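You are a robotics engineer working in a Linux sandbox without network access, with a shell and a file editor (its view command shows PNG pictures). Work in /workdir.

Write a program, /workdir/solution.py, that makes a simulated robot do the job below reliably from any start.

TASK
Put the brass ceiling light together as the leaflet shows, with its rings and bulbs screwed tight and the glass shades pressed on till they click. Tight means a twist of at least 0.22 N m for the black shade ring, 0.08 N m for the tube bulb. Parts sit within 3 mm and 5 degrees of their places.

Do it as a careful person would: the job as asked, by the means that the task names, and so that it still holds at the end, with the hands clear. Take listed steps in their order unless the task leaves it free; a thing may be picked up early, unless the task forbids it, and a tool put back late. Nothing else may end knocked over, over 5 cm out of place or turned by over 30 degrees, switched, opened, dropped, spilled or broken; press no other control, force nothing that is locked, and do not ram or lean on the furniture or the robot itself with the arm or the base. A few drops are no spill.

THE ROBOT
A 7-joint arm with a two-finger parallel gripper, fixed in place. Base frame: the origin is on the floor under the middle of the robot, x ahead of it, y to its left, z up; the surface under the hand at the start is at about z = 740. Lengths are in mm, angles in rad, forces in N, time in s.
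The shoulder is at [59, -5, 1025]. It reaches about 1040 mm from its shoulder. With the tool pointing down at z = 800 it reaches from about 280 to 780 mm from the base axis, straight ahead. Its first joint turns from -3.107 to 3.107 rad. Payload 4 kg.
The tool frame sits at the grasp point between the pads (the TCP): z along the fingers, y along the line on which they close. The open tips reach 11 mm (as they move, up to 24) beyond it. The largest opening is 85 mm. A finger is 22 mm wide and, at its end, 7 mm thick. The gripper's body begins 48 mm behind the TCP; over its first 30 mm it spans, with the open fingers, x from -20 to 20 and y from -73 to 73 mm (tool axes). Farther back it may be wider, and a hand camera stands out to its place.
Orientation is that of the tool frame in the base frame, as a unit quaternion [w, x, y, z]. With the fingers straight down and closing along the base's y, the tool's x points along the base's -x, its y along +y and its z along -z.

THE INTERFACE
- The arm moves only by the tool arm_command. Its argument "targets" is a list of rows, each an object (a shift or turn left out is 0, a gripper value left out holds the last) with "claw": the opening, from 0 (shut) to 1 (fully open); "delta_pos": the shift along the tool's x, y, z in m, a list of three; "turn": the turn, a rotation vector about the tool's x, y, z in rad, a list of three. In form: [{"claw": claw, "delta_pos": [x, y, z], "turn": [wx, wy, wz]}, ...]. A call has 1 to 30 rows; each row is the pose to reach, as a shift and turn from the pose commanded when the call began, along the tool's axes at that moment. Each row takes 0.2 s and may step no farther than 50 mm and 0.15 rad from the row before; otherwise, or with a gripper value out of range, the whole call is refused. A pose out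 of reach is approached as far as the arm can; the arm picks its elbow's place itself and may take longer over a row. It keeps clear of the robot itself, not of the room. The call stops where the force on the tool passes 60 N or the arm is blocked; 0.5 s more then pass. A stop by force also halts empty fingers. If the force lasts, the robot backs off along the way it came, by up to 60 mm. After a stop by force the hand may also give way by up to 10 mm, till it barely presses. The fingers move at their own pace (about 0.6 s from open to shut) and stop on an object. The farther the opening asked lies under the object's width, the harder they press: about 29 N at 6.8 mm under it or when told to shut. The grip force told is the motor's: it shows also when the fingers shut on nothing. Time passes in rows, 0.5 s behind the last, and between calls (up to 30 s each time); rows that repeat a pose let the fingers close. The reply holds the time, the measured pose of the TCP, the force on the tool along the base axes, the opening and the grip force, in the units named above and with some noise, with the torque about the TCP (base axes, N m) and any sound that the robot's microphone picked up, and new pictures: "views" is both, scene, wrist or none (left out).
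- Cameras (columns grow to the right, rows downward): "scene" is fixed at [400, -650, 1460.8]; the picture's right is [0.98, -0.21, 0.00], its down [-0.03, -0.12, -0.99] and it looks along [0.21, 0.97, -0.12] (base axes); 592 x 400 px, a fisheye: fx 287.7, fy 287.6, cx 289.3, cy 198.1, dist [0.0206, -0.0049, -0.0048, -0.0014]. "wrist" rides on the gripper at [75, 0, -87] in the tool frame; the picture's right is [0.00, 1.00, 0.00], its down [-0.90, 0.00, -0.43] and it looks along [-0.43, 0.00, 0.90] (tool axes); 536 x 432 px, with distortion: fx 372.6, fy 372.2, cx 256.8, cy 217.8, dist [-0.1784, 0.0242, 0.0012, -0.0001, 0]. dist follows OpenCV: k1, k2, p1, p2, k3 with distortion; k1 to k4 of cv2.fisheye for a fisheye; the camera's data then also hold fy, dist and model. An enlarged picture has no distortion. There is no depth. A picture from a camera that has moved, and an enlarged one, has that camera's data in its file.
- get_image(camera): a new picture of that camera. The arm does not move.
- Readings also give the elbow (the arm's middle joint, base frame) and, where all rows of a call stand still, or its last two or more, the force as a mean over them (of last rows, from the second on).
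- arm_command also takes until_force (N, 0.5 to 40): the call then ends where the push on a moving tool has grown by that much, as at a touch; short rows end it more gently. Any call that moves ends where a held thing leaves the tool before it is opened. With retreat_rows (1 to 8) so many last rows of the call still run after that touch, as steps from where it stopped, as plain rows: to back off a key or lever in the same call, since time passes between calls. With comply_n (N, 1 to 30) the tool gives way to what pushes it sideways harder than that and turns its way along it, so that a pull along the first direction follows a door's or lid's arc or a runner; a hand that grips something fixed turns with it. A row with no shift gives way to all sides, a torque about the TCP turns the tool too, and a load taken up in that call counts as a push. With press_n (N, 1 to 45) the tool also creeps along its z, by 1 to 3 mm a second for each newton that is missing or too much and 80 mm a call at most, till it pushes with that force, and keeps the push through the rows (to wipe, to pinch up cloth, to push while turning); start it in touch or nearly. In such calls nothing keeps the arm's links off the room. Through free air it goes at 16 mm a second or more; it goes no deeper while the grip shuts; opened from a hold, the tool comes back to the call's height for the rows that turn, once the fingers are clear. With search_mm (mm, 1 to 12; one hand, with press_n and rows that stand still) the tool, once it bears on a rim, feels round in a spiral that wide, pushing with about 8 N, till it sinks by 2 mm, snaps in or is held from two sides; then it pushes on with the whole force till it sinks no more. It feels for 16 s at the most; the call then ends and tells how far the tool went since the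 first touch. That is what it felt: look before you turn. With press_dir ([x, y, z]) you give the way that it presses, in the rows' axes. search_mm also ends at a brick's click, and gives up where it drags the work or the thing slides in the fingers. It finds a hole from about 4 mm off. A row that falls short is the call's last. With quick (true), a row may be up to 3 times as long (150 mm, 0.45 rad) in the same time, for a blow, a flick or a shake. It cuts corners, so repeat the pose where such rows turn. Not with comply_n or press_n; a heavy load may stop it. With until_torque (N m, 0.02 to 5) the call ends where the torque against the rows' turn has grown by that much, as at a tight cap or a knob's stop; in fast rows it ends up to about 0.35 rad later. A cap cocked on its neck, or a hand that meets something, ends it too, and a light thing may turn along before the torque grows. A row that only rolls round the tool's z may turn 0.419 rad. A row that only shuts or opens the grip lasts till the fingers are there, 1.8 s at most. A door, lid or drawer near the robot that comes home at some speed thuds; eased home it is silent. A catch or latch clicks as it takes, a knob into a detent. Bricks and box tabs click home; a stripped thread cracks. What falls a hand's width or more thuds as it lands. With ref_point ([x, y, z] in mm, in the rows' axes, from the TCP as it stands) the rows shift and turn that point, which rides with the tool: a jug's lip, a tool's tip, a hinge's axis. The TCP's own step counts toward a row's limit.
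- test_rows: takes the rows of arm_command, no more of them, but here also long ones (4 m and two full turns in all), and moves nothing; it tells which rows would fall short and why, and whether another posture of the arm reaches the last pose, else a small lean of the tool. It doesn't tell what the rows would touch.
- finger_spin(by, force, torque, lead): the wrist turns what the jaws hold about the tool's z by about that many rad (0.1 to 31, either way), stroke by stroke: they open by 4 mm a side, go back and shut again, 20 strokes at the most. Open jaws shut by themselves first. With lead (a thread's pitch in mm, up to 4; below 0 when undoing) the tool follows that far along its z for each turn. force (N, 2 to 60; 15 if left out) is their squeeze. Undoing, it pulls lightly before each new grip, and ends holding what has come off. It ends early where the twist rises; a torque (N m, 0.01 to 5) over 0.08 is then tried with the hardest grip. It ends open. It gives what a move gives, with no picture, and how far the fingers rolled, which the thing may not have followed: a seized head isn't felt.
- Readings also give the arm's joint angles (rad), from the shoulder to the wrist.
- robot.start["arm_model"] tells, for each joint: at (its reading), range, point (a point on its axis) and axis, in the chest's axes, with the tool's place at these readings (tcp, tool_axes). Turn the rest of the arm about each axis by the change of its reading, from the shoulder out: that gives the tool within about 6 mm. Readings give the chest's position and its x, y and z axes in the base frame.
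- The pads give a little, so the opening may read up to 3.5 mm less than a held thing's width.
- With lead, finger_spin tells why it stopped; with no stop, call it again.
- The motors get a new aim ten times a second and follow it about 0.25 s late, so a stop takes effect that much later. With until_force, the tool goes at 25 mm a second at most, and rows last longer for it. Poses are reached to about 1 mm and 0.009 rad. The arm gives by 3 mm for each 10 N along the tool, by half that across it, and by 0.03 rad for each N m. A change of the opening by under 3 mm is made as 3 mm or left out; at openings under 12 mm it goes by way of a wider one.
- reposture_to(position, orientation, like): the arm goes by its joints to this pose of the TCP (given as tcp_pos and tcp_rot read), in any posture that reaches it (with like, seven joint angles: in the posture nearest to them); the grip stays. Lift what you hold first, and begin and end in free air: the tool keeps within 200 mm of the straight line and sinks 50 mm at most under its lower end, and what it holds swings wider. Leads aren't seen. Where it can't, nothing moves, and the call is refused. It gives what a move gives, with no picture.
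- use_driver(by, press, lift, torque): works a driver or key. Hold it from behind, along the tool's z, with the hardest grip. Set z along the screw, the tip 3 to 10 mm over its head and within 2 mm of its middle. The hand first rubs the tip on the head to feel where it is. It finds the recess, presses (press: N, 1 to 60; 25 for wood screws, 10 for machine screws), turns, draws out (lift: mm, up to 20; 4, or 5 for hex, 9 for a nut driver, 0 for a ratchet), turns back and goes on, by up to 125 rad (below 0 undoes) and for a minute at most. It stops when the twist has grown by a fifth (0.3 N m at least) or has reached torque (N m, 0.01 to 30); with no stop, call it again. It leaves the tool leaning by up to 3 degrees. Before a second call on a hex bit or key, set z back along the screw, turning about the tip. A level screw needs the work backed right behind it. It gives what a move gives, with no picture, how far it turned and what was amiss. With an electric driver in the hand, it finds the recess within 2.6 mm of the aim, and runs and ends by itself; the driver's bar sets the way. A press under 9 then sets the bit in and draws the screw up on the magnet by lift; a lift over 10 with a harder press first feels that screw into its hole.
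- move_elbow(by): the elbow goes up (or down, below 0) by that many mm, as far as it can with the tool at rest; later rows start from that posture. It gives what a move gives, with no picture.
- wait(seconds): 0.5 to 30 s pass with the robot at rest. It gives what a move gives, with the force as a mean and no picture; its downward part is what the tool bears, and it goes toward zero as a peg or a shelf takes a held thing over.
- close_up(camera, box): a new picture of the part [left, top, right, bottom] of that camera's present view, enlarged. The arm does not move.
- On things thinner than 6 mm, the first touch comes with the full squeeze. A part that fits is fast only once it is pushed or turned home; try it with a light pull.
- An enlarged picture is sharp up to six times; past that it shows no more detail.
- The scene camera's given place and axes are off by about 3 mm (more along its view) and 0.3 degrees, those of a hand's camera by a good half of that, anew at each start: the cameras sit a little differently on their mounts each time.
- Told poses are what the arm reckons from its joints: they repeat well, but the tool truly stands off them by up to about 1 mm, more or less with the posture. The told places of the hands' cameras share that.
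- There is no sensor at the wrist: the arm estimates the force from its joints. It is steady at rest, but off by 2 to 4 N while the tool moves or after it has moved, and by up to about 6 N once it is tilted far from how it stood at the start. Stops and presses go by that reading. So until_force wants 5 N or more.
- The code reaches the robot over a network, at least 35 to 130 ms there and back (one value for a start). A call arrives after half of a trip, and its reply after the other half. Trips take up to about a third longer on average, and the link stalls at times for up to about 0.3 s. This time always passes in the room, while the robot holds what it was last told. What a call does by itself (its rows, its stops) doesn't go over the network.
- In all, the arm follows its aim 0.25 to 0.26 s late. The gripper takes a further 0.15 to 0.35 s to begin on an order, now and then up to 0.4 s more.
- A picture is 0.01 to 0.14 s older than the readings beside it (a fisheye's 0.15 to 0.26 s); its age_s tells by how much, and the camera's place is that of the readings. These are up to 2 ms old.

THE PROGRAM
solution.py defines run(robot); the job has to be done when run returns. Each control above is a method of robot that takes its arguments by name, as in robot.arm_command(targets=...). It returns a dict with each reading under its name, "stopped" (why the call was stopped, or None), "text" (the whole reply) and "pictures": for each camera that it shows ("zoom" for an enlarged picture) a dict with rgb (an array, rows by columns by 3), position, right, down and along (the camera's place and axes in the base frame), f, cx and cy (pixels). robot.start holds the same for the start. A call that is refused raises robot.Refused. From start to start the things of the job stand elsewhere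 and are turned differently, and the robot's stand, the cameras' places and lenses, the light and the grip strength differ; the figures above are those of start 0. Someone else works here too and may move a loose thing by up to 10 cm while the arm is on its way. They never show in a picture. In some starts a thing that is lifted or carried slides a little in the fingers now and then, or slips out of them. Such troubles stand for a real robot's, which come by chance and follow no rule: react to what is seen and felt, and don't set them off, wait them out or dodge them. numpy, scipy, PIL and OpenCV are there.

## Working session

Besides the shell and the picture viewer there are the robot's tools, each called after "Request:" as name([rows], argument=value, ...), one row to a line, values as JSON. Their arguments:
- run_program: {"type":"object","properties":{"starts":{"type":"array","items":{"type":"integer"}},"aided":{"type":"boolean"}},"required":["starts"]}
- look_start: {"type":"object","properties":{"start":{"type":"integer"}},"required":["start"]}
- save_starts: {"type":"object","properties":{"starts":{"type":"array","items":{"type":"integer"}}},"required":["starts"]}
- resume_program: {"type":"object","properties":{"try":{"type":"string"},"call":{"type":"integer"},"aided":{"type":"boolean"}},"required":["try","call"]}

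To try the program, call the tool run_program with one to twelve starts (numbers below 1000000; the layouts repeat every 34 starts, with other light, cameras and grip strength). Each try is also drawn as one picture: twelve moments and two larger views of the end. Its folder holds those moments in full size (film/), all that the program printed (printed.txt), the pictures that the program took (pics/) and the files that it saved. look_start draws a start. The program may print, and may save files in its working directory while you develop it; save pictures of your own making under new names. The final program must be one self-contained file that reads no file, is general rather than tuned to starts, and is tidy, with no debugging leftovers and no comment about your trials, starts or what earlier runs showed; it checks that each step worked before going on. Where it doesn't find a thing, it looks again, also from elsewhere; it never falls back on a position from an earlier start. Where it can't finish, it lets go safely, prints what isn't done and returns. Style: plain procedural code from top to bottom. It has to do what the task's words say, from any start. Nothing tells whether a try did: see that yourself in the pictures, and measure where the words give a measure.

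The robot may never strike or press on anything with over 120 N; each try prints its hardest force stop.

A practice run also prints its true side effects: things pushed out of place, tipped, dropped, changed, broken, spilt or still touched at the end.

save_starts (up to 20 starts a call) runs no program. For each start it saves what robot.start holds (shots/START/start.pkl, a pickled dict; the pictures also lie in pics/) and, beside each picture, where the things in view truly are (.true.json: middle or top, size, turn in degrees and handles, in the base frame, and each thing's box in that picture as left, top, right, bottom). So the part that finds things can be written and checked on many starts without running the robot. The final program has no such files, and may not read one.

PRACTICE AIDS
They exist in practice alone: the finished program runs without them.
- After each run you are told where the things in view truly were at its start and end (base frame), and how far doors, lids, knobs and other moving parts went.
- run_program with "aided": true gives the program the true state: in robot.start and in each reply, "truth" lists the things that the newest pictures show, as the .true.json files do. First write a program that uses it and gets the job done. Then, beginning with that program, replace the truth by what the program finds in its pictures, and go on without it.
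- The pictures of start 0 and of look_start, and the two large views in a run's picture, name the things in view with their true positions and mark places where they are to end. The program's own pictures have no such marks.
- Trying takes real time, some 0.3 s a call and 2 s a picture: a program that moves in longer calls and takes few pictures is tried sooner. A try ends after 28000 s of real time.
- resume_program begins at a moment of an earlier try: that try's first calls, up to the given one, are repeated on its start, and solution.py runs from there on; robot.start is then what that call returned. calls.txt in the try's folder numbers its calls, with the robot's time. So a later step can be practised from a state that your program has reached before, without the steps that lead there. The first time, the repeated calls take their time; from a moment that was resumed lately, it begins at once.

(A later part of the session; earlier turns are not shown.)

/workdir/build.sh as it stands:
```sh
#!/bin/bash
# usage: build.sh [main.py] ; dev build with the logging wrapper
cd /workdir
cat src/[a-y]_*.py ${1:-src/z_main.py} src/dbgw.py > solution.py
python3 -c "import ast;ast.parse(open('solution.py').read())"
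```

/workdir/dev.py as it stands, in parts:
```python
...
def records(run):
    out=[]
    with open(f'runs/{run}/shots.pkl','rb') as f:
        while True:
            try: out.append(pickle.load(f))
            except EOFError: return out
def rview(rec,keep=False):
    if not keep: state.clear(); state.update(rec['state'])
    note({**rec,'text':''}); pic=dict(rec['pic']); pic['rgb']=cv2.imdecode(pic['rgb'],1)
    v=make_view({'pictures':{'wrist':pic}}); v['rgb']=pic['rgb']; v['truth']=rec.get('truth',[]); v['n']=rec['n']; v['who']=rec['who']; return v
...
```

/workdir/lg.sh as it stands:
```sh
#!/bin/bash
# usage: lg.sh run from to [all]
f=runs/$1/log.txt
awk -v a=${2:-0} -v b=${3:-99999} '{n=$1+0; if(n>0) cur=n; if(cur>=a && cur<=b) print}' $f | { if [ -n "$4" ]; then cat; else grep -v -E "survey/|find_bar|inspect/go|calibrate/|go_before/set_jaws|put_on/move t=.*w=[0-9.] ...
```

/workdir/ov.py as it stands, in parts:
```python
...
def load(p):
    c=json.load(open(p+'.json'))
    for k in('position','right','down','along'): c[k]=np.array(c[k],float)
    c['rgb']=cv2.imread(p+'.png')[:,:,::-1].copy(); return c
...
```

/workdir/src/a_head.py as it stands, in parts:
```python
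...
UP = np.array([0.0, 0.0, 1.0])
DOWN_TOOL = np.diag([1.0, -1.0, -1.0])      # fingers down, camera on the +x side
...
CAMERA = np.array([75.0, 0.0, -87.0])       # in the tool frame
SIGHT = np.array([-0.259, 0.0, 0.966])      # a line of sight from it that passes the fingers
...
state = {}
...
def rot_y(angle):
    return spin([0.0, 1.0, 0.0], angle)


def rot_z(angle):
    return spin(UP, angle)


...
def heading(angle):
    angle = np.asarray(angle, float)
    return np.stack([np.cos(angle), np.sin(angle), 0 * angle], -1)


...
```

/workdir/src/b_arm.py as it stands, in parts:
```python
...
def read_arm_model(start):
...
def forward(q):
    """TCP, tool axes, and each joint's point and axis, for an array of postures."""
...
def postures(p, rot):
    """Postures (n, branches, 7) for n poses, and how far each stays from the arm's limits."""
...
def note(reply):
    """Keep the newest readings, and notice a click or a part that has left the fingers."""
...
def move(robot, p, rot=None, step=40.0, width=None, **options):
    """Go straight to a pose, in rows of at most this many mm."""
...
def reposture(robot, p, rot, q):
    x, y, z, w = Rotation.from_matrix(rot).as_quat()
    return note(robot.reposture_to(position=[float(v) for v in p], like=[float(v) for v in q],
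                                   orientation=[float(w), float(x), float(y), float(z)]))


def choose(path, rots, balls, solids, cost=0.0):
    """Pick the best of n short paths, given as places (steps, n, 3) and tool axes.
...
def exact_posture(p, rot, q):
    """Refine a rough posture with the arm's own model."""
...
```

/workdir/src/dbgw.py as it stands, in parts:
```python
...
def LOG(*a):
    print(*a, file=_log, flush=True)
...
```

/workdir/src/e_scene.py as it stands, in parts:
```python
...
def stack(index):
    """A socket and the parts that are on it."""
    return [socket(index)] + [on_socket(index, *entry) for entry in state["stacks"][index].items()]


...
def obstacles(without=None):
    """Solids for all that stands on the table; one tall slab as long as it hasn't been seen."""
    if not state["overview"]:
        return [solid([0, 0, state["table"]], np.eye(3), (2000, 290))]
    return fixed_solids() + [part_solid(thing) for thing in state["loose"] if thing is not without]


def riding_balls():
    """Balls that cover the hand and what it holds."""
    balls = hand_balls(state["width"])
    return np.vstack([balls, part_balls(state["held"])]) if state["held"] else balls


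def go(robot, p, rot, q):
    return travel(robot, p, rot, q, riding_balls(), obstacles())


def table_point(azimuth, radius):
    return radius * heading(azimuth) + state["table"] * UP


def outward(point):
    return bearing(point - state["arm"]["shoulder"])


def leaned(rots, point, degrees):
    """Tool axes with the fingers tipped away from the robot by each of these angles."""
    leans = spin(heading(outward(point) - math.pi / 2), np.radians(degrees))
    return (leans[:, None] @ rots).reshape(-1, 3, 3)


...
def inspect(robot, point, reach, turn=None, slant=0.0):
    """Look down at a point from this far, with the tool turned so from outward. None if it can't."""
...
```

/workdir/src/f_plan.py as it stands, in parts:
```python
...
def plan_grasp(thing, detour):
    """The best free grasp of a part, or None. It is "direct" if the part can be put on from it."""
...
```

View /workdir/tmp/a.png

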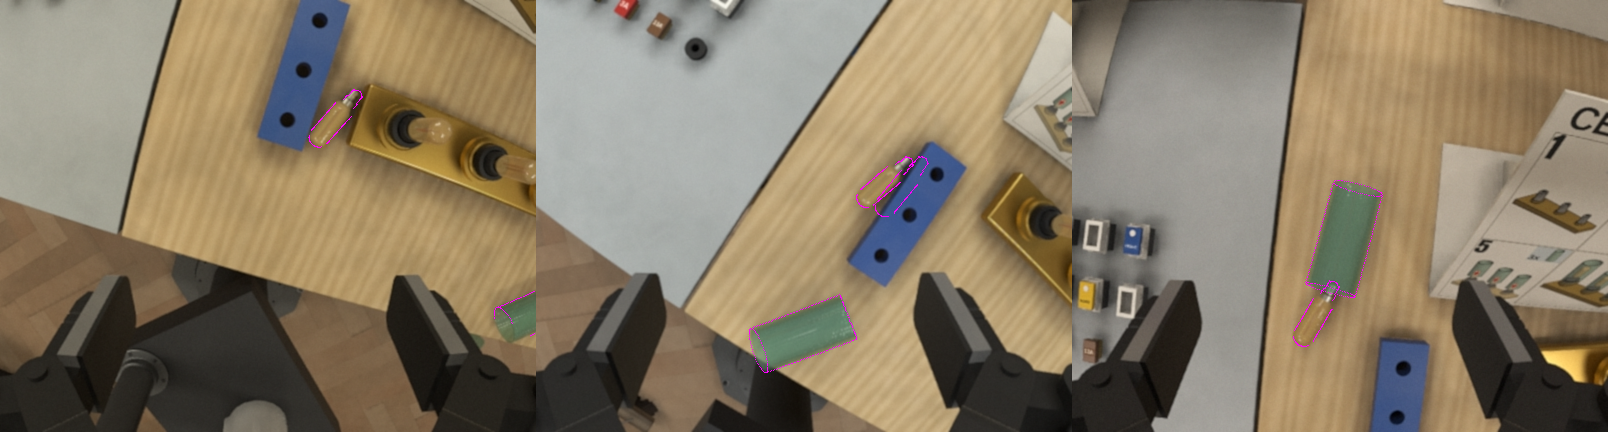

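```bash
cd /workdir; cat > tmp/p3.py <<'E'
exec(open('dev.py').read())
for run in ['021_start7','021_start9','021_start31']:
    R=records(run)
    r=R[-1]; v=rview(r)
    print(run)
    for b in state['loose']:
        for detour in (5,0):
            t0=time.time(); p=plan_grasp(b,detour)
            print('  ',b['kind'],b['c'],detour,p and (p['p'],p['rot'][:,2],p['opening'],round(p['price'],1),p['direct']),round(time.time()-t0,1))
E
python3 tmp/p3.py; W=220 ./lg.sh 021_start31 366 440 all | head -90
```

```text
021_start7
   bulb [360.69 375.93 753.82] 5 None 0.5
   bulb [360.69 375.93 753.82] 0 None 0.4
   shade [531.93 -13.74 770.32] 5 (array([539.08, -14.74, 773.67]), array([-0.34,  0.05, -0.94]), 78.0, np.float64(1.6), np.True_) 0.2
   shade [531.93 -13.74 770.32] 0 (array([539.08, -14.74, 773.67]), array([-0.34,  0.05, -0.94]), 78.0, np.float64(1.3), False) 0.1
   shade [760.96  97.97 770.32] 5 (array([755.93,  92.79, 773.67]), array([ 0.24,  0.25, -0.94]), 78.0, np.float64(1.3), np.True_) 0.2
   shade [760.96  97.97 770.32] 0 (array([755.93,  92.79, 773.67]), array([ 0.24,  0.25, -0.94]), 78.0, np.float64(1.1), False) 0.1
021_start9
   bulb [580.28 212.04 752.45] 5 None 0.5
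   bulb [580.28 212.04 752.45] 0 None 0.4
   shade [367.56 190.19 768.95] 5 (array([373.54, 186.14, 772.3 ]), array([-0.28,  0.19, -0.94]), 78.0, np.float64(1.6), np.True_) 0.3
   shade [367.56 190.19 768.95] 0 (array([373.54, 186.14, 772.3 ]), array([-0.28,  0.19, -0.94]), 78.0, np.float64(1.2), False) 0.1
   shade [ 561.25 -334.54  768.95] 5 (array([ 554.44, -332.14,  772.3 ]), array([ 0.32, -0.11, -0.94]), 78.0, np.float64(1.4), np.True_) 0.3
   shade [ 561.25 -334.54  768.95] 0 (array([ 554.44, -332.14,  772.3 ]), array([ 0.32, -0.11, -0.94]), 78.0, np.float64(1.1), False) 0.1
   shade [ 427.76 -399.65  768.95] 5 (array([ 424.46, -406.07,  772.3 ]), array([ 0.16,  0.3 , -0.94]), 78.0, np.float64(1.5), np.True_) 0.3
   shade [ 427.76 -399.65  768.95] 0 (array([ 424.46, -406.07,  772.3 ]), array([ 0.16,  0.3 , -0.94]), 78.0, np.float64(1.2), False) 0.1
   bulb [583.45 198.32 779.45] 5 (array([566.54, 201.07, 796.15]), array([ 0.33, -0.1 , -0.94]), 45.0, np.float64(3.9), np.True_) 0.2
   bulb [583.45 198.32 779.45] 0 (array([566.54, 201.07, 796.15]), array([ 0.33, -0.1 , -0.94]), 45.0, np.float64(2.6), False) 0.1
021_start31
   shade [296.37 413.46 770.42] 5 (array([296.72, 406.25, 773.77]), array([-0.02,  0.34, -0.94]), 78.0, np.float64(1.4), np.True_) 0.3
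   shade [296.37 413.46 770.42] 0 (array([296.72, 406.25, 773.77]), array([-0.02,  0.34, -0.94]), 78.0, np.float64(1.1), False) 0.1
   shade [515.98 473.86 770.42] 5 (array([521.72, 470.57, 773.93]), array([-0.15,  0.09, -0.98]), 78.0, np.float64(1.8), np.True_) 0.3
   shade [515.98 473.86 770.42] 0 (array([521.72, 470.57, 773.93]), array([-0.15,  0.09, -0.98]), 78.0, np.float64(1.5), False) 0.1
   shade [  0.56 712.89 770.42] 5 (array([ -0.61, 705.76, 773.77]), array([ 0.06,  0.34, -0.94]), 78.0, np.float64(1.3), np.True_) 0.2
   shade [  0.56 712.89 770.42] 0 (array([ -0.61, 705.76, 773.77]), array([ 0.06,  0.34, -0.94]), 78.0, np.float64(1.0), False) 0.1
   bulb [-21.81 622.69 753.92] 5 (array([-28.64, 607.56, 769.32]), array([ 0.14,  0.31, -0.94]), 45.0, np.float64(2.7), np.True_) 0.1
   bulb [-21.81 622.69 753.92] 0 (array([-28.64, 607.56, 769.32]), array([ 0.14,  0.31, -0.94]), 45.0, np.float64(1.3), False) 0.1
 366 measure_seat/inspect/look t=1098 p=[227.7, 487.5, 1045.4] F=[1.1, -1.1, -1.3] w=49.1 
seat bulb 58.9 0.59 0.57
 367 survey/set_jaws t=1100 p=[227.7, 487.5, 1045.4] F=[1.0, -1.0, -1.3] w=85.3 
 368 go/travel t=1106 p=[291.9, 445.8, 1171.8] F=[2.2, -3.1, -0.6] w=85.3 
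 369 survey/find_bar/inspect/look t=1107 p=[291.8, 445.8, 1171.7] F=[2.3, -3.1, -0.6] w=85.3 
 370 go/travel t=1111 p=[325.8, 498.9, 1122.7] F=[2.0, -0.3, 0.8] w=85.3 
 371 survey/find_bar/inspect/look t=1112 p=[325.9, 498.9, 1122.6] F=[2.0, -0.4, 0.9] w=85.3 
 372 go/travel t=1116 p=[390.0, 209.0, 1111.3] F=[1.5, 0.2, 1.8] w=85.3 
 373 survey/inspect/look t=1117 p=[390.0, 209.0, 1111.3] F=[1.4, 0.2, 1.8] w=85.3 
 374 go/travel t=1120 p=[239.2, 372.3, 1111.1] F=[1.2, 0.7, -0.4] w=85.3 
 375 survey/inspect/look t=1121 p=[239.2, 372.4, 1111.1] F=[1.1, 0.6, -0.4] w=85.3 
 376 go/travel REFUSED reposture_to it found no way there; nothing moved
 377 travel t=1123 p=[139.2, 421.0, 1111.7] F=[2.2, 0.5, -0.9] w=85.3 
 378 travel REFUSED reposture_to it found no way there; nothing moved
 379 REFUSED reposture_to it found no way there; nothing moved
 380 REFUSED reposture_to it found no way there; nothing moved
 381 REFUSED reposture_to it found no way there; nothing moved
 382 go/travel REFUSED reposture_to it found no way there; nothing moved
 383 travel REFUSED reposture_to it found no way there; nothing moved
 384 REFUSED reposture_to it found no way there; nothing moved
 385 REFUSED reposture_to it found no way there; nothing moved
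 386 t=1125 p=[132.7, 422.6, 1111.5] F=[0.2, -1.0, -0.9] w=85.3 
 387 REFUSED reposture_to it found no way there; nothing moved
 388 go/travel REFUSED reposture_to it found no way there; nothing moved
 389 travel REFUSED reposture_to it found no way there; nothing moved
 390 REFUSED reposture_to it found no way there; nothing moved
 391 REFUSED reposture_to it found no way there; nothing moved
 392 REFUSED reposture_to it found no way there; nothing moved
 393 go/travel REFUSED reposture_to it found no way there; nothing moved
 394 travel REFUSED reposture_to it found no way there; nothing moved
 395 REFUSED reposture_to it found no way there; nothing moved
 396 REFUSED reposture_to it found no way there; nothing moved
 397 REFUSED reposture_to it found no way there; nothing moved
 398 go/travel REFUSED reposture_to it found no way there; nothing moved
 399 travel REFUSED reposture_to it found no way there; nothing moved
 400 REFUSED reposture_to it found no way there; nothing moved
 401 REFUSED reposture_to it found no way there; nothing moved
 402 REFUSED reposture_to it found no way there; nothing moved
 403 go/travel REFUSED reposture_to it found no way there; nothing moved
 404 travel REFUSED reposture_to it found no way there; nothing moved
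 405 REFUSED reposture_to it found no way there; nothing moved
 406 REFUSED reposture_to it found no way there; nothing moved
 407 REFUSED reposture_to it found no way there; nothing moved
 408 go/travel t=1130 p=[193.3, 524.3, 1102.1] F=[0.6, 0.4, -0.7] w=85.3 
 409 survey/inspect/look t=1131 p=[193.0, 524.1, 1102.2] F=[0.6, 0.5, -0.7] w=85.3 
 410 go/travel t=1134 p=[401.0, 388.3, 1102.4] F=[1.3, -0.5, -0.9] w=85.3 
 411 survey/inspect/look t=1134 p=[401.1, 388.3, 1102.5] F=[1.4, -0.5, -1.0] w=85.3 
 412 go/travel t=1137 p=[529.2, 176.0, 1102.2] F=[2.4, 1.0, 0.3] w=85.3 
 413 survey/inspect/look t=1138 p=[529.1, 176.4, 1102.2] F=[2.3, 0.9, 0.5] w=85.3 
 414 go/travel t=1141 p=[650.6, 349.0, 1101.7] F=[2.4, -1.0, -0.3] w=85.3 
 415 survey/inspect/look t=1142 p=[650.6, 348.8, 1101.9] F=[2.5, -0.9, -0.3] w=85.3 
 416 go/travel t=1145 p=[400.7, 619.9, 1103.1] F=[1.2, 0.1, -1.3] w=85.3 
 417 survey/inspect/look t=1146 p=[400.0, 620.8, 1101.7] F=[1.5, -0.7, -1.8] w=85.3 
 418 go/travel t=1150 p=[49.4, 676.0, 1082.8] F=[0.8, -0.7, -1.2] w=85.3 
 419 survey/inspect/look t=1150 p=[49.2, 675.9, 1082.9] F=[0.9, -0.8, -1.1] w=85.3 
 420 survey/set_jaws t=1174 p=[49.2, 675.9, 1082.9] F=[0.8, -0.8, -1.1] w=85.3 
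 421 go/travel t=1177 p=[291.7, 446.4, 1172.0] F=[1.2, -1.0, -0.8] w=85.3 
 422 survey/find_bar/inspect/look t=1178 p=[291.8, 446.3, 1171.9] F=[1.2, -1.0, -0.8] w=85.3 
 423 go/travel t=1182 p=[326.3, 499.3, 1123.0] F=[1.8, -1.9, -2.6] w=85.3 
 424 survey/find_bar/inspect/look t=1182 p=[326.2, 499.4, 1123.0] F=[1.7, -1.9, -2.5] w=85.3 
 425 go/travel t=1187 p=[390.2, 209.3, 1110.4] F=[1.4, 0.2, -0.4] w=85.3 
 426 survey/inspect/look t=1188 p=[390.1, 209.3, 1110.7] F=[1.4, 0.3, -0.5] w=85.3 
 427 go/travel t=1191 p=[239.2, 372.2, 1111.0] F=[2.9, -1.3, -0.6] w=85.3 
 428 survey/inspect/look t=1192 p=[239.2, 372.1, 1111.2] F=[2.9, -1.2, -0.7] w=85.3 
 429 go/travel REFUSED reposture_to it found no way there; nothing moved
 430 travel t=1193 p=[139.0, 420.7, 1110.8] F=[2.4, 0.8, -1.6] w=85.3 
 431 travel REFUSED reposture_to it found no way there; nothing moved
 432 REFUSED reposture_to it found no way there; nothing moved
 433 REFUSED reposture_to it found no way there; nothing moved
 434 REFUSED reposture_to it found no way there; nothing moved
 435 go/travel REFUSED reposture_to it found no way there; nothing moved
 436 travel REFUSED reposture_to it found no way there; nothing moved
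 437 REFUSED reposture_to it found no way there; nothing moved
 438 REFUSED reposture_to it found no way there; nothing moved
 439 t=1196 p=[133.0, 422.2, 1109.9] F=[0.2, -0.5, 0.9] w=85.3 
 440 REFUSED reposture_to it found no way there; nothing moved
```

```bash
cd /workdir; grep -n -A14 "go_before" runs/021_start31/log.txt | awk -F'[-:]' '$1>400' | cut -c1-170 | head -70; ls shots/31/pics
```

```text
498: 474 take_part/pick/go_before/set_jaws t=1244 p=[48.5, 675.5, 1082.7] F=[1.2, -1.6, -0.9] w=45.1   ['mean force: [1.51, -1.64, -1.01]']
499- 475 go/travel REFUSED reposture_to it found no way there; nothing moved
500- 476 travel t=1247 p=[1.5, 637.6, 964.5] F=[0.1, 1.2, -1.0] w=45.1   
501- 477 travel REFUSED reposture_to it found no way there; nothing moved
502- 478  REFUSED reposture_to it found no way there; nothing moved
503- 479  t=1248 p=[-11.2, 624.5, 937.9] F=[1.8, -1.5, -0.3] w=45.1   
504- 480  REFUSED reposture_to it found no way there; nothing moved
505- 481  t=1250 p=[-16.8, 617.5, 924.9] F=[2.6, -0.3, -0.6] w=45.1   
506- 482  REFUSED reposture_to it found no way there; nothing moved
507- 483 go/travel REFUSED reposture_to it found no way there; nothing moved
508- 484 travel REFUSED reposture_to it found no way there; nothing moved
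509- 485  REFUSED reposture_to it found no way there; nothing moved
510- 486  REFUSED reposture_to it found no way there; nothing moved
511- 487  t=1251 p=[-19.0, 615.4, 921.6] F=[1.4, 1.5, 0.6] w=45.1   
512- 488  REFUSED reposture_to it found no way there; nothing moved
690: 666 take_part/pick/go_before/set_jaws t=1432 p=[47.8, 675.5, 1082.4] F=[2.2, -0.5, -1.7] w=45.1   ['mean force: [2.16, -0.51, -1.72]']
691- 667 go/travel REFUSED reposture_to it found no way there; nothing moved
692- 668 travel t=1434 p=[1.6, 638.8, 964.2] F=[0.4, 0.6, -0.7] w=45.1   
693- 669 travel REFUSED reposture_to it found no way there; nothing moved
694- 670  REFUSED reposture_to it found no way there; nothing moved
695- 671  t=1436 p=[-9.5, 624.8, 937.1] F=[2.7, -1.5, 1.1] w=45.1   
696- 672  REFUSED reposture_to it found no way there; nothing moved
697- 673  REFUSED reposture_to it found no way there; nothing moved
698- 674 go/travel REFUSED reposture_to it found no way there; nothing moved
699- 675 travel REFUSED reposture_to it found no way there; nothing moved
700- 676  t=1437 p=[-18.2, 613.9, 917.4] F=[1.2, 0.0, -2.0] w=45.1   
701- 677  REFUSED reposture_to it found no way there; nothing moved
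702- 678  REFUSED reposture_to it found no way there; nothing moved
703- 679  t=1439 p=[-20.2, 610.8, 912.2] F=[-0.9, 0.4, -0.9] w=45.1   
704- 680  REFUSED reposture_to it found no way there; nothing moved
883: 859 take_part/pick/go_before/set_jaws t=1609 p=[-46.6, 675.6, 1082.3] F=[0.0, -2.1, -2.1] w=45.1   ['mean force: [-0.15, -2.32, -1.88]']
884- 860 go/travel REFUSED reposture_to it found no way there; nothing moved
885- 861 travel REFUSED reposture_to it found no way there; nothing moved
886- 862  REFUSED reposture_to it found no way there; nothing moved
887- 863  REFUSED reposture_to it found no way there; nothing moved
888- 864  REFUSED reposture_to it found no way there; nothing moved
889- 865 go/travel REFUSED reposture_to it found no way there; nothing moved
890- 866 travel REFUSED reposture_to it found no way there; nothing moved
891- 867  REFUSED reposture_to it found no way there; nothing moved
892- 868  REFUSED reposture_to it found no way there; nothing moved
893- 869  REFUSED reposture_to it found no way there; nothing moved
894- 870 go/travel REFUSED reposture_to it found no way there; nothing moved
895- 871 travel REFUSED reposture_to it found no way there; nothing moved
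896- 872  REFUSED reposture_to it found no way there; nothing moved
897- 873  REFUSED reposture_to it found no way there; nothing moved
000_scene.json
000_scene.png
000_scene.true.json
000_wrist.json
000_wrist.png
000_wrist.true.json
```

View /workdir/shots/31/pics/000_scene.png

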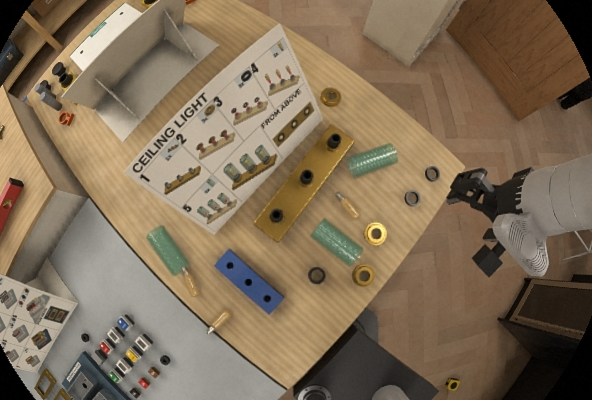

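```bash
cd /workdir; cat > tmp/p4.py <<'E'
exec(open('dev.py').read())
for s in range(34):
    d=pickle.load(open(f'shots/{s}/start.pkl','rb'))
    c=d['pictures']['scene']
    T=json.load(open(f'shots/{s}/pics/000_scene.true.json'))
    T=T if isinstance(T,list) else T.get('things',T)
    b=[t for t in T if t['name']=='brass light bar']
    print(s,c['position'],c['along'],b and b[0]['centre'],d['tcp_pos'],d['chest position'],np.array(d['joint angles']))
E
python3 tmp/p4.py; grep -c REFUSED runs/02[01]*/log.txt; head -c 1500 runs/021_start31/calls.txt; sed -n '375,380p;475,482p' runs/021_start31/calls.txt | cut -c1-400
```

```text
0 [ 400.  -650.  1460.8] [ 0.21  0.97 -0.12] [605.0, -97.0, 779.0] [430.4, 161.4, 1008.1] [0.1, 0.1, 1024.7] [-0.13  0.35 -0.73  1.66  0.25  1.23  2.48]
1 [ 400.   650.  1300.8] [ 0.6  -0.26 -0.76] [563.0, 150.0, 779.0] [281.8, 364.3, 995.3] [0.1, 0.0, 1024.9] [ 0.99  0.33 -0.04  1.63  0.01  1.18  2.11]
2 [ 400.  -650.  1300.8] [ 0.65  0.76 -0.01] [585.0, 70.0, 779.0] [543.4, -16.2, 1002.8] [0.1, -0.0, 1024.9] [ 0.43  0.51  0.75  1.44 -0.35  1.33 -2.8 ]
3 [ 400.   500.  1300.8] [ 0.56 -0.79 -0.26] [635.0, 70.0, 779.0] [451.7, 86.4, 1096.7] [0.0, -0.1, 1024.7] [-0.57  0.43 -1.21  1.43  0.4   1.55  2.53]
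4 [  50.   650.  1460.8] [ 0.06 -0.31 -0.95] [419.0, 345.0, 779.0] [366.5, 277.7, 1032.5] [-0.1, -0.0, 1024.9] [ 0.62  0.28 -0.15  1.58  0.04  1.29  2.37]
5 [  50.   500.  1460.8] [ 0.38 -0.79 -0.48] [635.0, -30.0, 779.0] [436.7, -142.0, 1083.0] [0.2, 0.3, 1024.7] [-0.04  0.22  0.42  1.5  -0.09  1.44 -2.68]
6 [ 400.   500.  1300.8] [ 0.73 -0.35 -0.59] [585.0, -30.0, 779.0] [399.9, -272.7, 1097.4] [0.2, 0.0, 1024.9] [-0.35  0.3   0.47  1.36 -0.14  1.51 -2.33]
7 [  50.   650.  1460.8] [ 0.65  0.12 -0.75] [506.0, 251.0, 779.0] [541.0, -49.9, 998.6] [-0.2, 0.1, 1024.8] [ 0.32  0.5   0.68  1.44 -0.32  1.31 -2.75]
8 [ 400.  -650.  1300.8] [ 0.61  0.28 -0.74] [585.0, -30.0, 779.0] [343.3, -267.2, 1089.1] [-0.0, 0.0, 1025.0] [-0.63  0.18  0.15  1.52 -0.03  1.44 -2.35]
9 [ 400.   650.  1460.8] [-0.37 -0.32 -0.87] [638.0, -90.0, 779.0] [271.0, -371.7, 1045.4] [-0.2, 0.2, 1024.7] [-1.06  0.29  0.    1.51  0.    1.34 -2.08]
10 [ 400.   650.  1300.8] [-0.3  -0.95  0.05] [553.0, -55.0, 779.0] [535.5, -94.6, 1023.8] [0.0, -0.0, 1024.8] [ 0.23  0.49  0.69  1.38 -0.31  1.38 -2.67]
11 [ 400.  -650.  1300.8] [ 0.68  0.3  -0.67] [529.0, 103.0, 779.0] [372.4, -260.9, 1001.7] [-0.1, 0.1, 1024.9] [-0.52  0.28  0.23  1.68 -0.07  1.19 -2.37]
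12 [ 400.   500.  1300.8] [ 0.72 -0.6  -0.35] [635.0, 70.0, 779.0] [538.4, -76.2, 990.3] [-0.0, 0.1, 1025.0] [ 0.29  0.52  0.73  1.46 -0.35  1.29 -2.67]
13 [ 400.   500.  1300.8] [ 0.7  -0.09 -0.71] [628.0, 150.0, 779.0] [484.7, 246.0, 1021.8] [0.1, -0.1, 1024.7] [ 0.25  0.5  -0.45  1.33  0.22  1.36  2.44]
14 [ 400.  -500.  1300.8] [ 0.5   0.83 -0.26] [563.0, -18.0, 779.0] [391.0, 278.2, 1012.3] [-0.0, -0.1, 1024.7] [ 0.54  0.34 -0.22  1.57  0.08  1.24  2.37]
15 [ 400.   500.  1300.8] [ 0.33 -0.61 -0.72] [667.0, 54.0, 779.0] [394.4, -236.1, 1098.1] [0.1, 0.1, 1024.8] [-0.31  0.23  0.41  1.44 -0.09  1.49 -2.43]
16 [ 400.  -650.  1460.8] [-0.17  0.25 -0.95] [500.0, 67.0, 779.0] [337.1, 312.6, 1046.6] [0.0, 0.0, 1024.7] [ 0.81  0.27 -0.03  1.54  0.01  1.33  2.29]
17 [ 400.   500.  1460.8] [-0.34 -0.39 -0.85] [523.0, 28.0, 779.0] [481.4, -74.2, 1054.7] [-0.0, -0.1, 1024.9] [ 0.29  0.32  0.65  1.5  -0.19  1.39 -2.77]
18 [ 400.   650.  1300.8] [ 0.04 -0.99 -0.16] [535.0, 120.0, 779.0] [538.2, 75.2, 1012.0] [0.0, -0.1, 1024.8] [-0.38  0.62 -0.96  1.37  0.5   1.41  2.58]
19 [ 220.   650.  1460.8] [ 0.29  0.05 -0.96] [505.0, 205.0, 779.0] [395.4, 233.9, 1096.7] [0.0, -0.2, 1024.7] [ 0.27  0.26 -0.46  1.42  0.12  1.49  2.42]
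20 [ 220.   500.  1460.8] [-0.11 -0.31 -0.94] [635.0, 120.0, 779.0] [451.1, -90.0, 1055.1] [-0.0, 0.2, 1024.7] [ 0.26  0.25  0.64  1.59 -0.15  1.36 -2.75]
21 [ 400.  -650.  1300.8] [ 0.55  0.2  -0.81] [585.0, -30.0, 779.0] [444.6, 140.0, 992.8] [0.2, -0.0, 1024.7] [-0.26  0.42 -0.86  1.67  0.34  1.21  2.46]
22 [ 220.  -650.  1300.8] [-0.46  0.76 -0.46] [574.0, 16.0, 779.0] [433.3, -153.5, 1048.9] [-0.3, 0.1, 1024.7] [ 0.28  0.3   0.91  1.6  -0.24  1.36 -2.48]
23 [ 400.   650.  1300.8] [ 0.04 -0.98 -0.18] [516.0, 109.0, 779.0] [431.3, -160.4, 1063.9] [-0.1, 0.2, 1024.8] [-0.08  0.23  0.43  1.55 -0.1   1.38 -2.62]
24 [ 400.  -500.  1300.8] [ 0.05  0.99 -0.13] [571.0, 9.0, 779.0] [452.1, 85.8, 1041.3] [-0.0, -0.2, 1024.9] [-0.55  0.44 -1.12  1.58  0.4   1.38  2.52]
25 [  50.   500.  1460.8] [ 0.29 -0.68 -0.67] [587.0, -36.0, 779.0] [495.3, -123.1, 1009.2] [-0.1, 0.1, 1024.8] [ 0.22  0.43  0.76  1.53 -0.31  1.3  -2.57]
26 [ 220.  -500.  1300.8] [ 0.82  0.53 -0.2 ] [509.0, -57.0, 779.0] [459.7, 11.8, 1090.3] [-0.2, 0.0, 1024.7] [-0.82  0.65 -1.58  1.45  0.65  1.67  2.46]
27 [ 220.  -500.  1300.8] [ 0.85  0.15 -0.51] [578.0, -54.0, 779.0] [391.5, 234.0, 1069.1] [0.0, 0.1, 1025.0] [ 0.29  0.26 -0.42  1.51  0.11  1.4   2.42]
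28 [ 220.  -500.  1460.8] [ 0.67  0.21 -0.71] [514.0, 305.0, 779.0] [176.3, 424.5, 1051.5] [-0.1, -0.1, 1024.8] [ 1.31  0.32  0.01  1.45 -0.    1.37  1.84]
29 [ 400.   500.  1300.8] [-0.13 -0.94 -0.32] [515.0, 44.0, 779.0] [300.8, 347.8, 1046.9] [-0.1, -0.0, 1024.9] [ 0.94  0.28 -0.03  1.52  0.01  1.34  2.17]
30 [ 220.  -500.  1460.9] [ 0.56 -0.1  -0.82] [588.0, -80.0, 779.0] [448.4, 101.3, 1053.8] [-0.0, -0.0, 1024.8] [-0.51  0.43 -1.13  1.54  0.39  1.42  2.49]
31 [ 220.   500.  1460.8] [ 0.12  0.1  -0.99] [365.0, 568.0, 779.0] [433.0, 305.4, 1070.8] [-0.1, 0.0, 1024.8] [ 0.63  0.41 -0.09  1.25  0.04  1.48  2.43]
32 [ 400.  -500.  1300.8] [ 0.7   0.71 -0.01] [635.0, 120.0, 779.0] [491.8, 143.8, 1056.4] [0.1, 0.0, 1024.8] [-0.18  0.46 -0.79  1.37  0.33  1.44  2.54]
33 [ 400.   650.  1300.8] [ 0.48 -0.23 -0.85] [535.0, 320.0, 779.0] [478.4, 259.0, 1021.5] [-0.1, -0.1, 1024.9] [ 0.32  0.49 -0.39  1.33  0.18  1.36  2.44]
runs/020_start0/log.txt:0
runs/020_start19/log.txt:27
runs/020_start2/log.txt:0
runs/020_start30/log.txt:0
runs/021_start0/log.txt:2
runs/021_start10/log.txt:1
runs/021_start15/log.txt:0
runs/021_start2/log.txt:0
runs/021_start31/log.txt:405
runs/021_start33/log.txt:0
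runs/021_start4/log.txt:0
runs/021_start5/log.txt:0
runs/021_start6/log.txt:0
runs/021_start7/log.txt:0
runs/021_start8/log.txt:0
runs/021_start9/log.txt:0
1 0.8 s arm_command
2 1.7 s arm_command
3 9.5 s reposture_to
4 10.4 s arm_command
5 13.6 s reposture_to
6 14.4 s arm_command
7 17.6 s reposture_to
8 18.5 s arm_command
9 20.8 s reposture_to
10 21.7 s arm_command
11 23.5 s reposture_to
12 25.6 s reposture_to
13 27.2 s reposture_to
14 31.2 s reposture_to
15 32.1 s arm_command
16 34.3 s reposture_to
17 35.2 s arm_command
18 37.5 s reposture_to
19 38.3 s arm_command
20 41.2 s reposture_to
21 42.0 s arm_command
22 44.5 s reposture_to
23 45.3 s arm_command
24 47.9 s reposture_to
25 48.8 s arm_command
26 80.4 s reposture_to
27 81.3 s arm_command
28 86.3 s reposture_to
29 87.2 s arm_command
30 92.2 s reposture_to
31 93.0 s arm_command
32 98.1 s reposture_to
33 98.9 s arm_command
34 101.8 s arm_command
35 104.7 s reposture_to
36 107.4 s reposture_to
37 108.3 s arm_command
38 109.7 s arm_command
39 110.7 s reposture_to
40 115.5 s arm_command
41 117.3 s arm_command
42 118.2 s arm_command
43 120.0 s arm_command
44 120.9 s arm_command
45 122.2 s reposture_to
46 124.6 s reposture_to
47 127.0 s reposture_to
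48 128.1 s reposture_to
49 129.0 s arm_command
50 129.8 s arm_command
51 130.7 s arm_command
52 135.9 s arm_command
53 136.8 s arm_command
54 138.0 s arm_command
55 139.1 s arm_command
56 141.4 s reposture_to
57 143.7 s reposture_to
58 144.5 s arm_command
59 146.9 s arm_command
60 149.5 s reposture_to
61 150.3 s arm_command
62 151.7 s arm_command
63 152.6 s reposture_to
64 157.5 s arm_command
65 159.3 s arm_command
66 160.1 s arm_command375 1291.3 s reposture_to
376 1292.1 s arm_command
377 1294.7 s reposture_to
378 1295.6 s arm_command
379 1297.4 s reposture_to
380 1298.3 s arm_command
475 1535.6 s reposture_to
476 1537.4 s reposture_to
477 1547.3 s reposture_to
478 1548.1 s arm_command
479 1549.9 s reposture_to
480 1550.8 s arm_command
481 1553.4 s reposture_to
482 1554.2 s arm_command
```

```bash
cd /workdir; ls runs/021_start31 runs/021_start31/film; python3 -c "
import cv2,glob,numpy as np
f=sorted(glob.glob('runs/021_start31/film/*'))
print([cv2.imread(x).shape for x in f])
"
```

```text
runs/021_start31:
calls.txt
film
film.png
log.txt
pics
printed.txt
shots.pkl
solution.py

runs/021_start31/film:
00_0s.png
01_41s.png
02_92s.png
03_136s.png
04_190s.png
05_239s.png
06_418s.png
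07_581s.png
08_908s.png
09_1313s.png
10_1457s.png
11_1657s.png
[(400, 640, 3), (400, 640, 3), (400, 640, 3), (400, 640, 3), (400, 640, 3), (400, 640, 3), (400, 640, 3), (400, 640, 3), (400, 640, 3), (400, 640, 3), (400, 640, 3), (400, 640, 3)]
```

View /workdir/runs/021_start31/film.png

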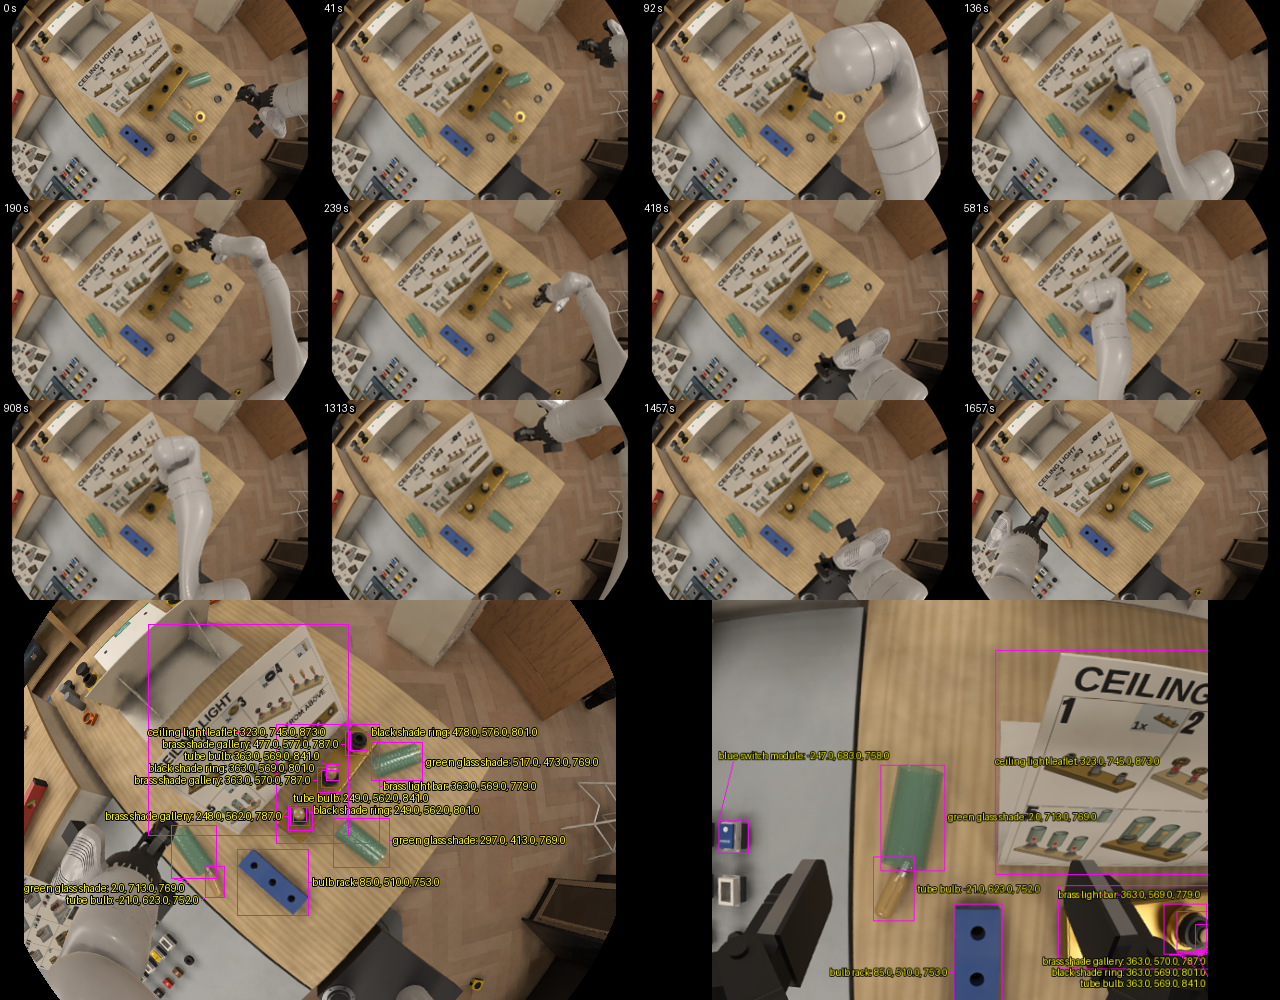

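```bash
cd /workdir; for r in 020_start19 021_start0 021_start10; do echo $r; grep -B2 -A2 REFUSED runs/$r/log.txt | cut -c1-150 | head -50; done; grep -c REFUSED runs/01*/log.txt; python3 -c "
import pickle
d=pickle.load(open('shots/31/start.pkl','rb'))
for k,v in d['arm_model'].items(): print(k,v)
print(d['text'])"
```

```text
020_start19
 317  t=1071 p=[462.4, 312.8, 1171.0] F=[-1.8, -3.4, -20.4] w=24.1   
 318  t=1073 p=[240.0, 494.0, 1171.9] F=[-3.4, -2.4, -20.1] w=24.1   
 319  REFUSED reposture_to it found no way there; nothing moved
 320  t=1076 p=[96.9, 532.3, 1170.6] F=[-3.1, -0.2, -19.1] w=24.1   
 321  REFUSED reposture_to it found no way there; nothing moved
 322  t=1077 p=[19.3, 535.1, 1172.2] F=[-5.6, -3.0, -16.8] w=24.1   
 323  REFUSED reposture_to it found no way there; nothing moved
 324 go/travel REFUSED reposture_to it found no way there; nothing moved
 325 travel REFUSED reposture_to it found no way there; nothing moved
 326  t=1078 p=[2.5, 534.8, 1172.6] F=[1.1, 1.9, -19.2] w=24.1   
 327  REFUSED reposture_to it found no way there; nothing moved
 328  t=1080 p=[-6.9, 534.1, 1171.3] F=[-1.6, -2.7, -19.5] w=24.1   
 329  REFUSED reposture_to it found no way there; nothing moved
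 330  REFUSED reposture_to it found no way there; nothing moved
 331 go/travel REFUSED reposture_to it found no way there; nothing moved
 332 travel REFUSED reposture_to it found no way there; nothing moved
 333  REFUSED reposture_to it found no way there; nothing moved
 334  t=1082 p=[-13.1, 533.7, 1170.4] F=[-1.5, -0.1, -19.8] w=24.1   
 335  REFUSED reposture_to it found no way there; nothing moved
 336  t=1083 p=[-16.3, 533.3, 1170.8] F=[-0.9, -0.1, -21.0] w=24.1   
 337  REFUSED reposture_to it found no way there; nothing moved
 338  t=1086 p=[329.3, 454.8, 1171.4] F=[-3.0, 0.5, -19.5] w=24.1   
 339  t=1088 p=[545.4, 181.4, 1170.8] F=[-2.5, -0.6, -21.3] w=24.1   
--
 356 go/travel t=1128 p=[710.5, 133.5, 908.5] F=[-1.4, 20.7, -6.5] w=24.9  STOP the arm was blocked; the commanded pose is now the measured one ['stop
 357 travel t=1132 p=[429.5, 550.0, 1039.4] F=[-0.4, -0.7, -1.0] w=24.9   ['stops so far: 6']
 358 travel REFUSED reposture_to it found no way there; nothing moved
 359  t=1134 p=[190.2, 636.3, 1095.4] F=[-1.3, -0.4, 0.2] w=24.9   ['heard: thud', 'stops so far: 6']
 360  REFUSED reposture_to it found no way there; nothing moved
 361  t=1136 p=[64.4, 639.2, 1122.0] F=[-2.2, -1.8, -1.2] w=24.9   ['heard: thud', 'stops so far: 6']
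 362  REFUSED reposture_to it found no way there; nothing moved
 363  t=1137 p=[2.3, 630.7, 1134.0] F=[0.2, -0.6, 0.0] w=24.9   ['stops so far: 6']
 364  REFUSED reposture_to it found no way there; nothing moved
 365 go/travel REFUSED reposture_to it found no way there; nothing moved
 366 travel REFUSED reposture_to it found no way there; nothing moved
 367  t=1139 p=[-12.3, 627.8, 1137.0] F=[0.0, -2.1, -0.4] w=24.9   ['stops so far: 6']
 368  REFUSED reposture_to it found no way there; nothing moved
 369  t=1140 p=[-20.3, 625.9, 1138.7] F=[-1.3, -0.6, -0.6] w=24.9   ['stops so far: 6']
 370  REFUSED reposture_to it found no way there; nothing moved
 371  t=1141 p=[-23.7, 625.3, 1139.4] F=[-0.2, 0.4, 0.7] w=24.9   ['stops so far: 6']
 372  REFUSED reposture_to it found no way there; nothing moved
 373 go/travel REFUSED reposture_to it found no way there; nothing moved
 374 travel REFUSED reposture_to it found no way there; nothing moved
 375  t=1142 p=[-32.1, 622.9, 1141.0] F=[-0.8, -1.7, 2.1] w=24.9   ['stops so far: 6']
 376  REFUSED reposture_to it found no way there; nothing moved
 377  t=1144 p=[-36.9, 622.0, 1141.7] F=[0.7, -1.3, -0.4] w=24.9   ['stops so far: 6']
 378  REFUSED reposture_to it found no way there; nothing moved
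 379  t=1145 p=[-39.2, 621.4, 1142.5] F=[0.5, -1.8, -0.1] w=24.9   ['stops so far: 6']
 380  REFUSED reposture_to it found no way there; nothing moved
 381  t=1148 p=[380.3, 554.2, 1150.8] F=[-2.9, -1.2, 1.3] w=24.9   ['stops so far: 6']
021_start0
 228 mount_three/take_part/pick/look t=792 p=[703.6, 98.0, 846.5] F=[-0.5, 0.6, 1.2] w=24.6 {'views': 'wrist'}  ['mean force: [-0.61, 0.56, 1.16]']
 229 travel t=793 p=[718.5, 96.4, 912.2] F=[-1.3, 0.0, 1.8] w=24.6   
 230  REFUSED reposture_to it found no way there; nothing moved
 231  t=796 p=[700.8, 73.6, 899.2] F=[0.7, -0.1, 0.6] w=24.6   
 232  t=798 p=[685.6, 47.1, 902.9] F=[0.3, 1.4, 0.8] w=24.6   
 233  REFUSED reposture_to it found no way there; nothing moved
 234  t=800 p=[673.8, 24.7, 926.9] F=[2.8, 1.7, 0.5] w=24.6   
 235  t=802 p=[661.2, 7.3, 964.9] F=[2.0, 2.0, 0.0] w=24.6   
021_start10
 304 mount_three/take_part/pick/look t=1106 p=[465.1, -390.2, 851.1] F=[2.1, 1.6, -2.4] w=57.6 {'views': 'wrist'}  ['mean force: [2.08, 1.62, -2.42]']
 305 travel t=1107 p=[471.4, -403.0, 905.7] F=[1.2, 0.9, -2.5] w=57.6   
 306  REFUSED reposture_to it found no way there; nothing moved
 307  t=1109 p=[582.1, -360.6, 935.2] F=[0.8, 0.7, -1.2] w=57.6   
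 308  t=1111 p=[639.7, -272.2, 974.6] F=[2.0, -0.3, -1.3] w=57.6   
runs/018_start0/log.txt:0
runs/018_start1/log.txt:0
runs/018_start31/log.txt:0
runs/018_start4/log.txt:0
runs/019_start15/log.txt:0
runs/019_start19/log.txt:0
runs/019_start30/log.txt:0
runs/019_start31/log.txt:0
runs/019_start33/log.txt:0
runs/019_start4/log.txt:0
at [0.62692, 0.41609, -0.09198, 1.2514, 0.03805, 1.47428, 2.4281]
range [[-3.05433, 3.05433], [-2.19911, 2.19911], [-3.05433, 3.05433], [0.03491, 2.53073], [-3.05433, 3.05433], [-2.04204, 2.04204], [-3.05433, 3.05433]]
point [[60.0, 0.0, -128.4], [63.2, -4.4, 0.0], [135.8, 40.4, 192.4], [200.4, 95.1, 385.1], [353.0, 235.9, 365.6], [432.5, 305.1, 355.5], [432.7, 305.4, 188.1]]
axis [[0.0, 0.0, 1.0], [-0.5867, 0.8098, 0.0], [-0.3273, -0.2371, -0.9147], [-0.6523, 0.7571, 0.0371], [-0.7519, -0.6524, 0.0949], [-0.6555, 0.7552, -0.0008], [-0.0017, -0.0004, 1.0]]
slides [False, False, False, False, False, False, False]
tcp [432.9, 305.4, 46.0]
tool_axes [[-1.0, -0.0012, -0.0017], [-0.0012, 1.0, 0.0004], [0.0017, 0.0004, -1.0]]
t: 0.0
tcp_pos: [433.0, 305.4, 1070.8]
tcp_rot: [0.001, -0.001, 1.0, 0.0]
contact_force: [0.0, 0.0, 0.0]
moment: [0.0, 0.0, 0.0]
grip_width: 85.3
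grasp_force: 0.0
joint angles: [0.627, 0.415, -0.093, 1.251, 0.038, 1.475, 2.428]
elbow: [200.1, 94.9, 1410.2]
chest position: [-0.1, 0.0, 1024.8]
chest axes: [[1.0, 0.0, 0.0], [0.0, 1.0, 0.0], [0.0, 0.0, 1.0]]
```

```bash
cd /workdir; cat > tmp/main_e2.py <<'E'

def run(robot):
    state.clear()
    state.update(table=740.0, camera=np.zeros(6), wood=None, bar=None, furniture={}, overview=[],
                 loose=[], stacks=[{}, {}, {}], held=None, stale=False, clicked=False)
    note(robot.start)
    read_arm_model(robot.start)
    move(robot, state["p"] + max(1111 - state["p"][2], 0) * UP)
    inspect(robot, table_point(1.0, 460), 470, 0.0)
    for az in np.arange(1.1, 2.0, 0.1):
        pt = table_point(az, 460)
        rot = leaned((rot_z(outward(pt)) @ DOWN_TOOL)[None], pt, [10])[0]
        p = pt - rot @ (CAMERA + 470 * SIGHT)
        q, m = postures(p[None], rot[None])
        k = np.argmin(np.abs(q[0] - state['q']).max(1))
        try:
            reposture(robot, p, rot, exact_posture(p, rot, q[0, k]))
        except robot.Refused:
            shift = state["rot"].T @ (p - state["p"])
            turn = Rotation.from_matrix(state["rot"].T @ rot).as_rotvec()
            r = robot.test_rows(targets=[{"delta_pos": (shift / 1000).tolist(), "turn": turn.tolist()}])
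            LOG(r['text'])
            r = move(robot, p, rot, step=10, until_force=10)
            if r['stopped']: break
        LOG(az, state['q'], forward(state['q'])[2][[3, 5]].ravel())
    for cam in ('scene', 'wrist'): robot.get_image(camera=cam)
    # look sideways with the wrist camera
    inspect(robot, table_point(0.6, 460), 470, 0.0)
    for yaw in (2.2, 2.9):
        z = heading(yaw); rot = np.stack([UP, np.cross(z, UP), z], 1) @ rot_y(0.1)
        p = np.array([330., 330., 1150.])
        best = choose([p[None]], rot[None], riding_balls(), obstacles())
        if best and go(robot, p, rot, best[1]): robot.get_image(camera='wrist')
E
./build.sh tmp/main_e2.py
```

```text
(no output)
```

Request:
run_program(starts=[31])

```text
start 31: the program ran to its end; ended at 45 s after 30 calls; force stops 0; side effects: none; picture: runs/024_start31/film.png
truly, at the start (base frame, mm): brass light bar middle [365.0, 568.0, 779.0], turned -177.0 degrees; brass shade gallery middle [598.0, 671.0, 747.0], turned 8.0 degrees; brass shade gallery middle [380.0, 347.0, 747.0], turned 105.0 degrees; brass shade gallery middle [280.0, 302.0, 747.0], turned -49.0 degrees; black shade ring middle [205.0, 395.0, 746.0], turned 78.0 degrees; tube bulb middle [387.0, 449.0, 752.0], turned 81.0 degrees; green glass shade middle [2.0, 713.0, 769.0], turned -27.0 degrees; black shade ring middle [617.0, 317.0, 746.0], turned 45.0 degrees; tube bulb middle [-21.0, 623.0, 752.0], turned 66.0 degrees; green glass shade middle [517.0, 473.0, 769.0], turned 58.0 degrees; black shade ring middle [521.0, 324.0, 746.0], turned 170.0 degrees; tube bulb middle [-50.0, 500.0, 752.0], turned 178.0 degrees; green glass shade middle [297.0, 413.0, 769.0], turned 4.0 degrees
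truly, at the end (base frame, mm): brass light bar middle [365.0, 568.0, 779.0], turned -177.0 degrees; brass shade gallery middle [598.0, 671.0, 747.0], turned 8.0 degrees; brass shade gallery middle [380.0, 347.0, 747.0], turned 105.0 degrees; brass shade gallery middle [280.0, 302.0, 747.0], turned -49.0 degrees; black shade ring middle [205.0, 395.0, 746.0], turned 78.0 degrees; tube bulb middle [387.0, 449.0, 752.0], turned 81.0 degrees; green glass shade middle [2.0, 713.0, 769.0], turned -27.0 degrees; black shade ring middle [617.0, 317.0, 746.0], turned 45.0 degrees; tube bulb middle [-21.0, 623.0, 752.0], turned 66.0 degrees; green glass shade middle [517.0, 473.0, 769.0], turned 58.0 degrees; black shade ring middle [521.0, 324.0, 746.0], turned 170.0 degrees; tube bulb middle [-50.0, 500.0, 752.0], turned 178.0 degrees; green glass shade middle [297.0, 413.0, 769.0], turned 4.0 degrees
```

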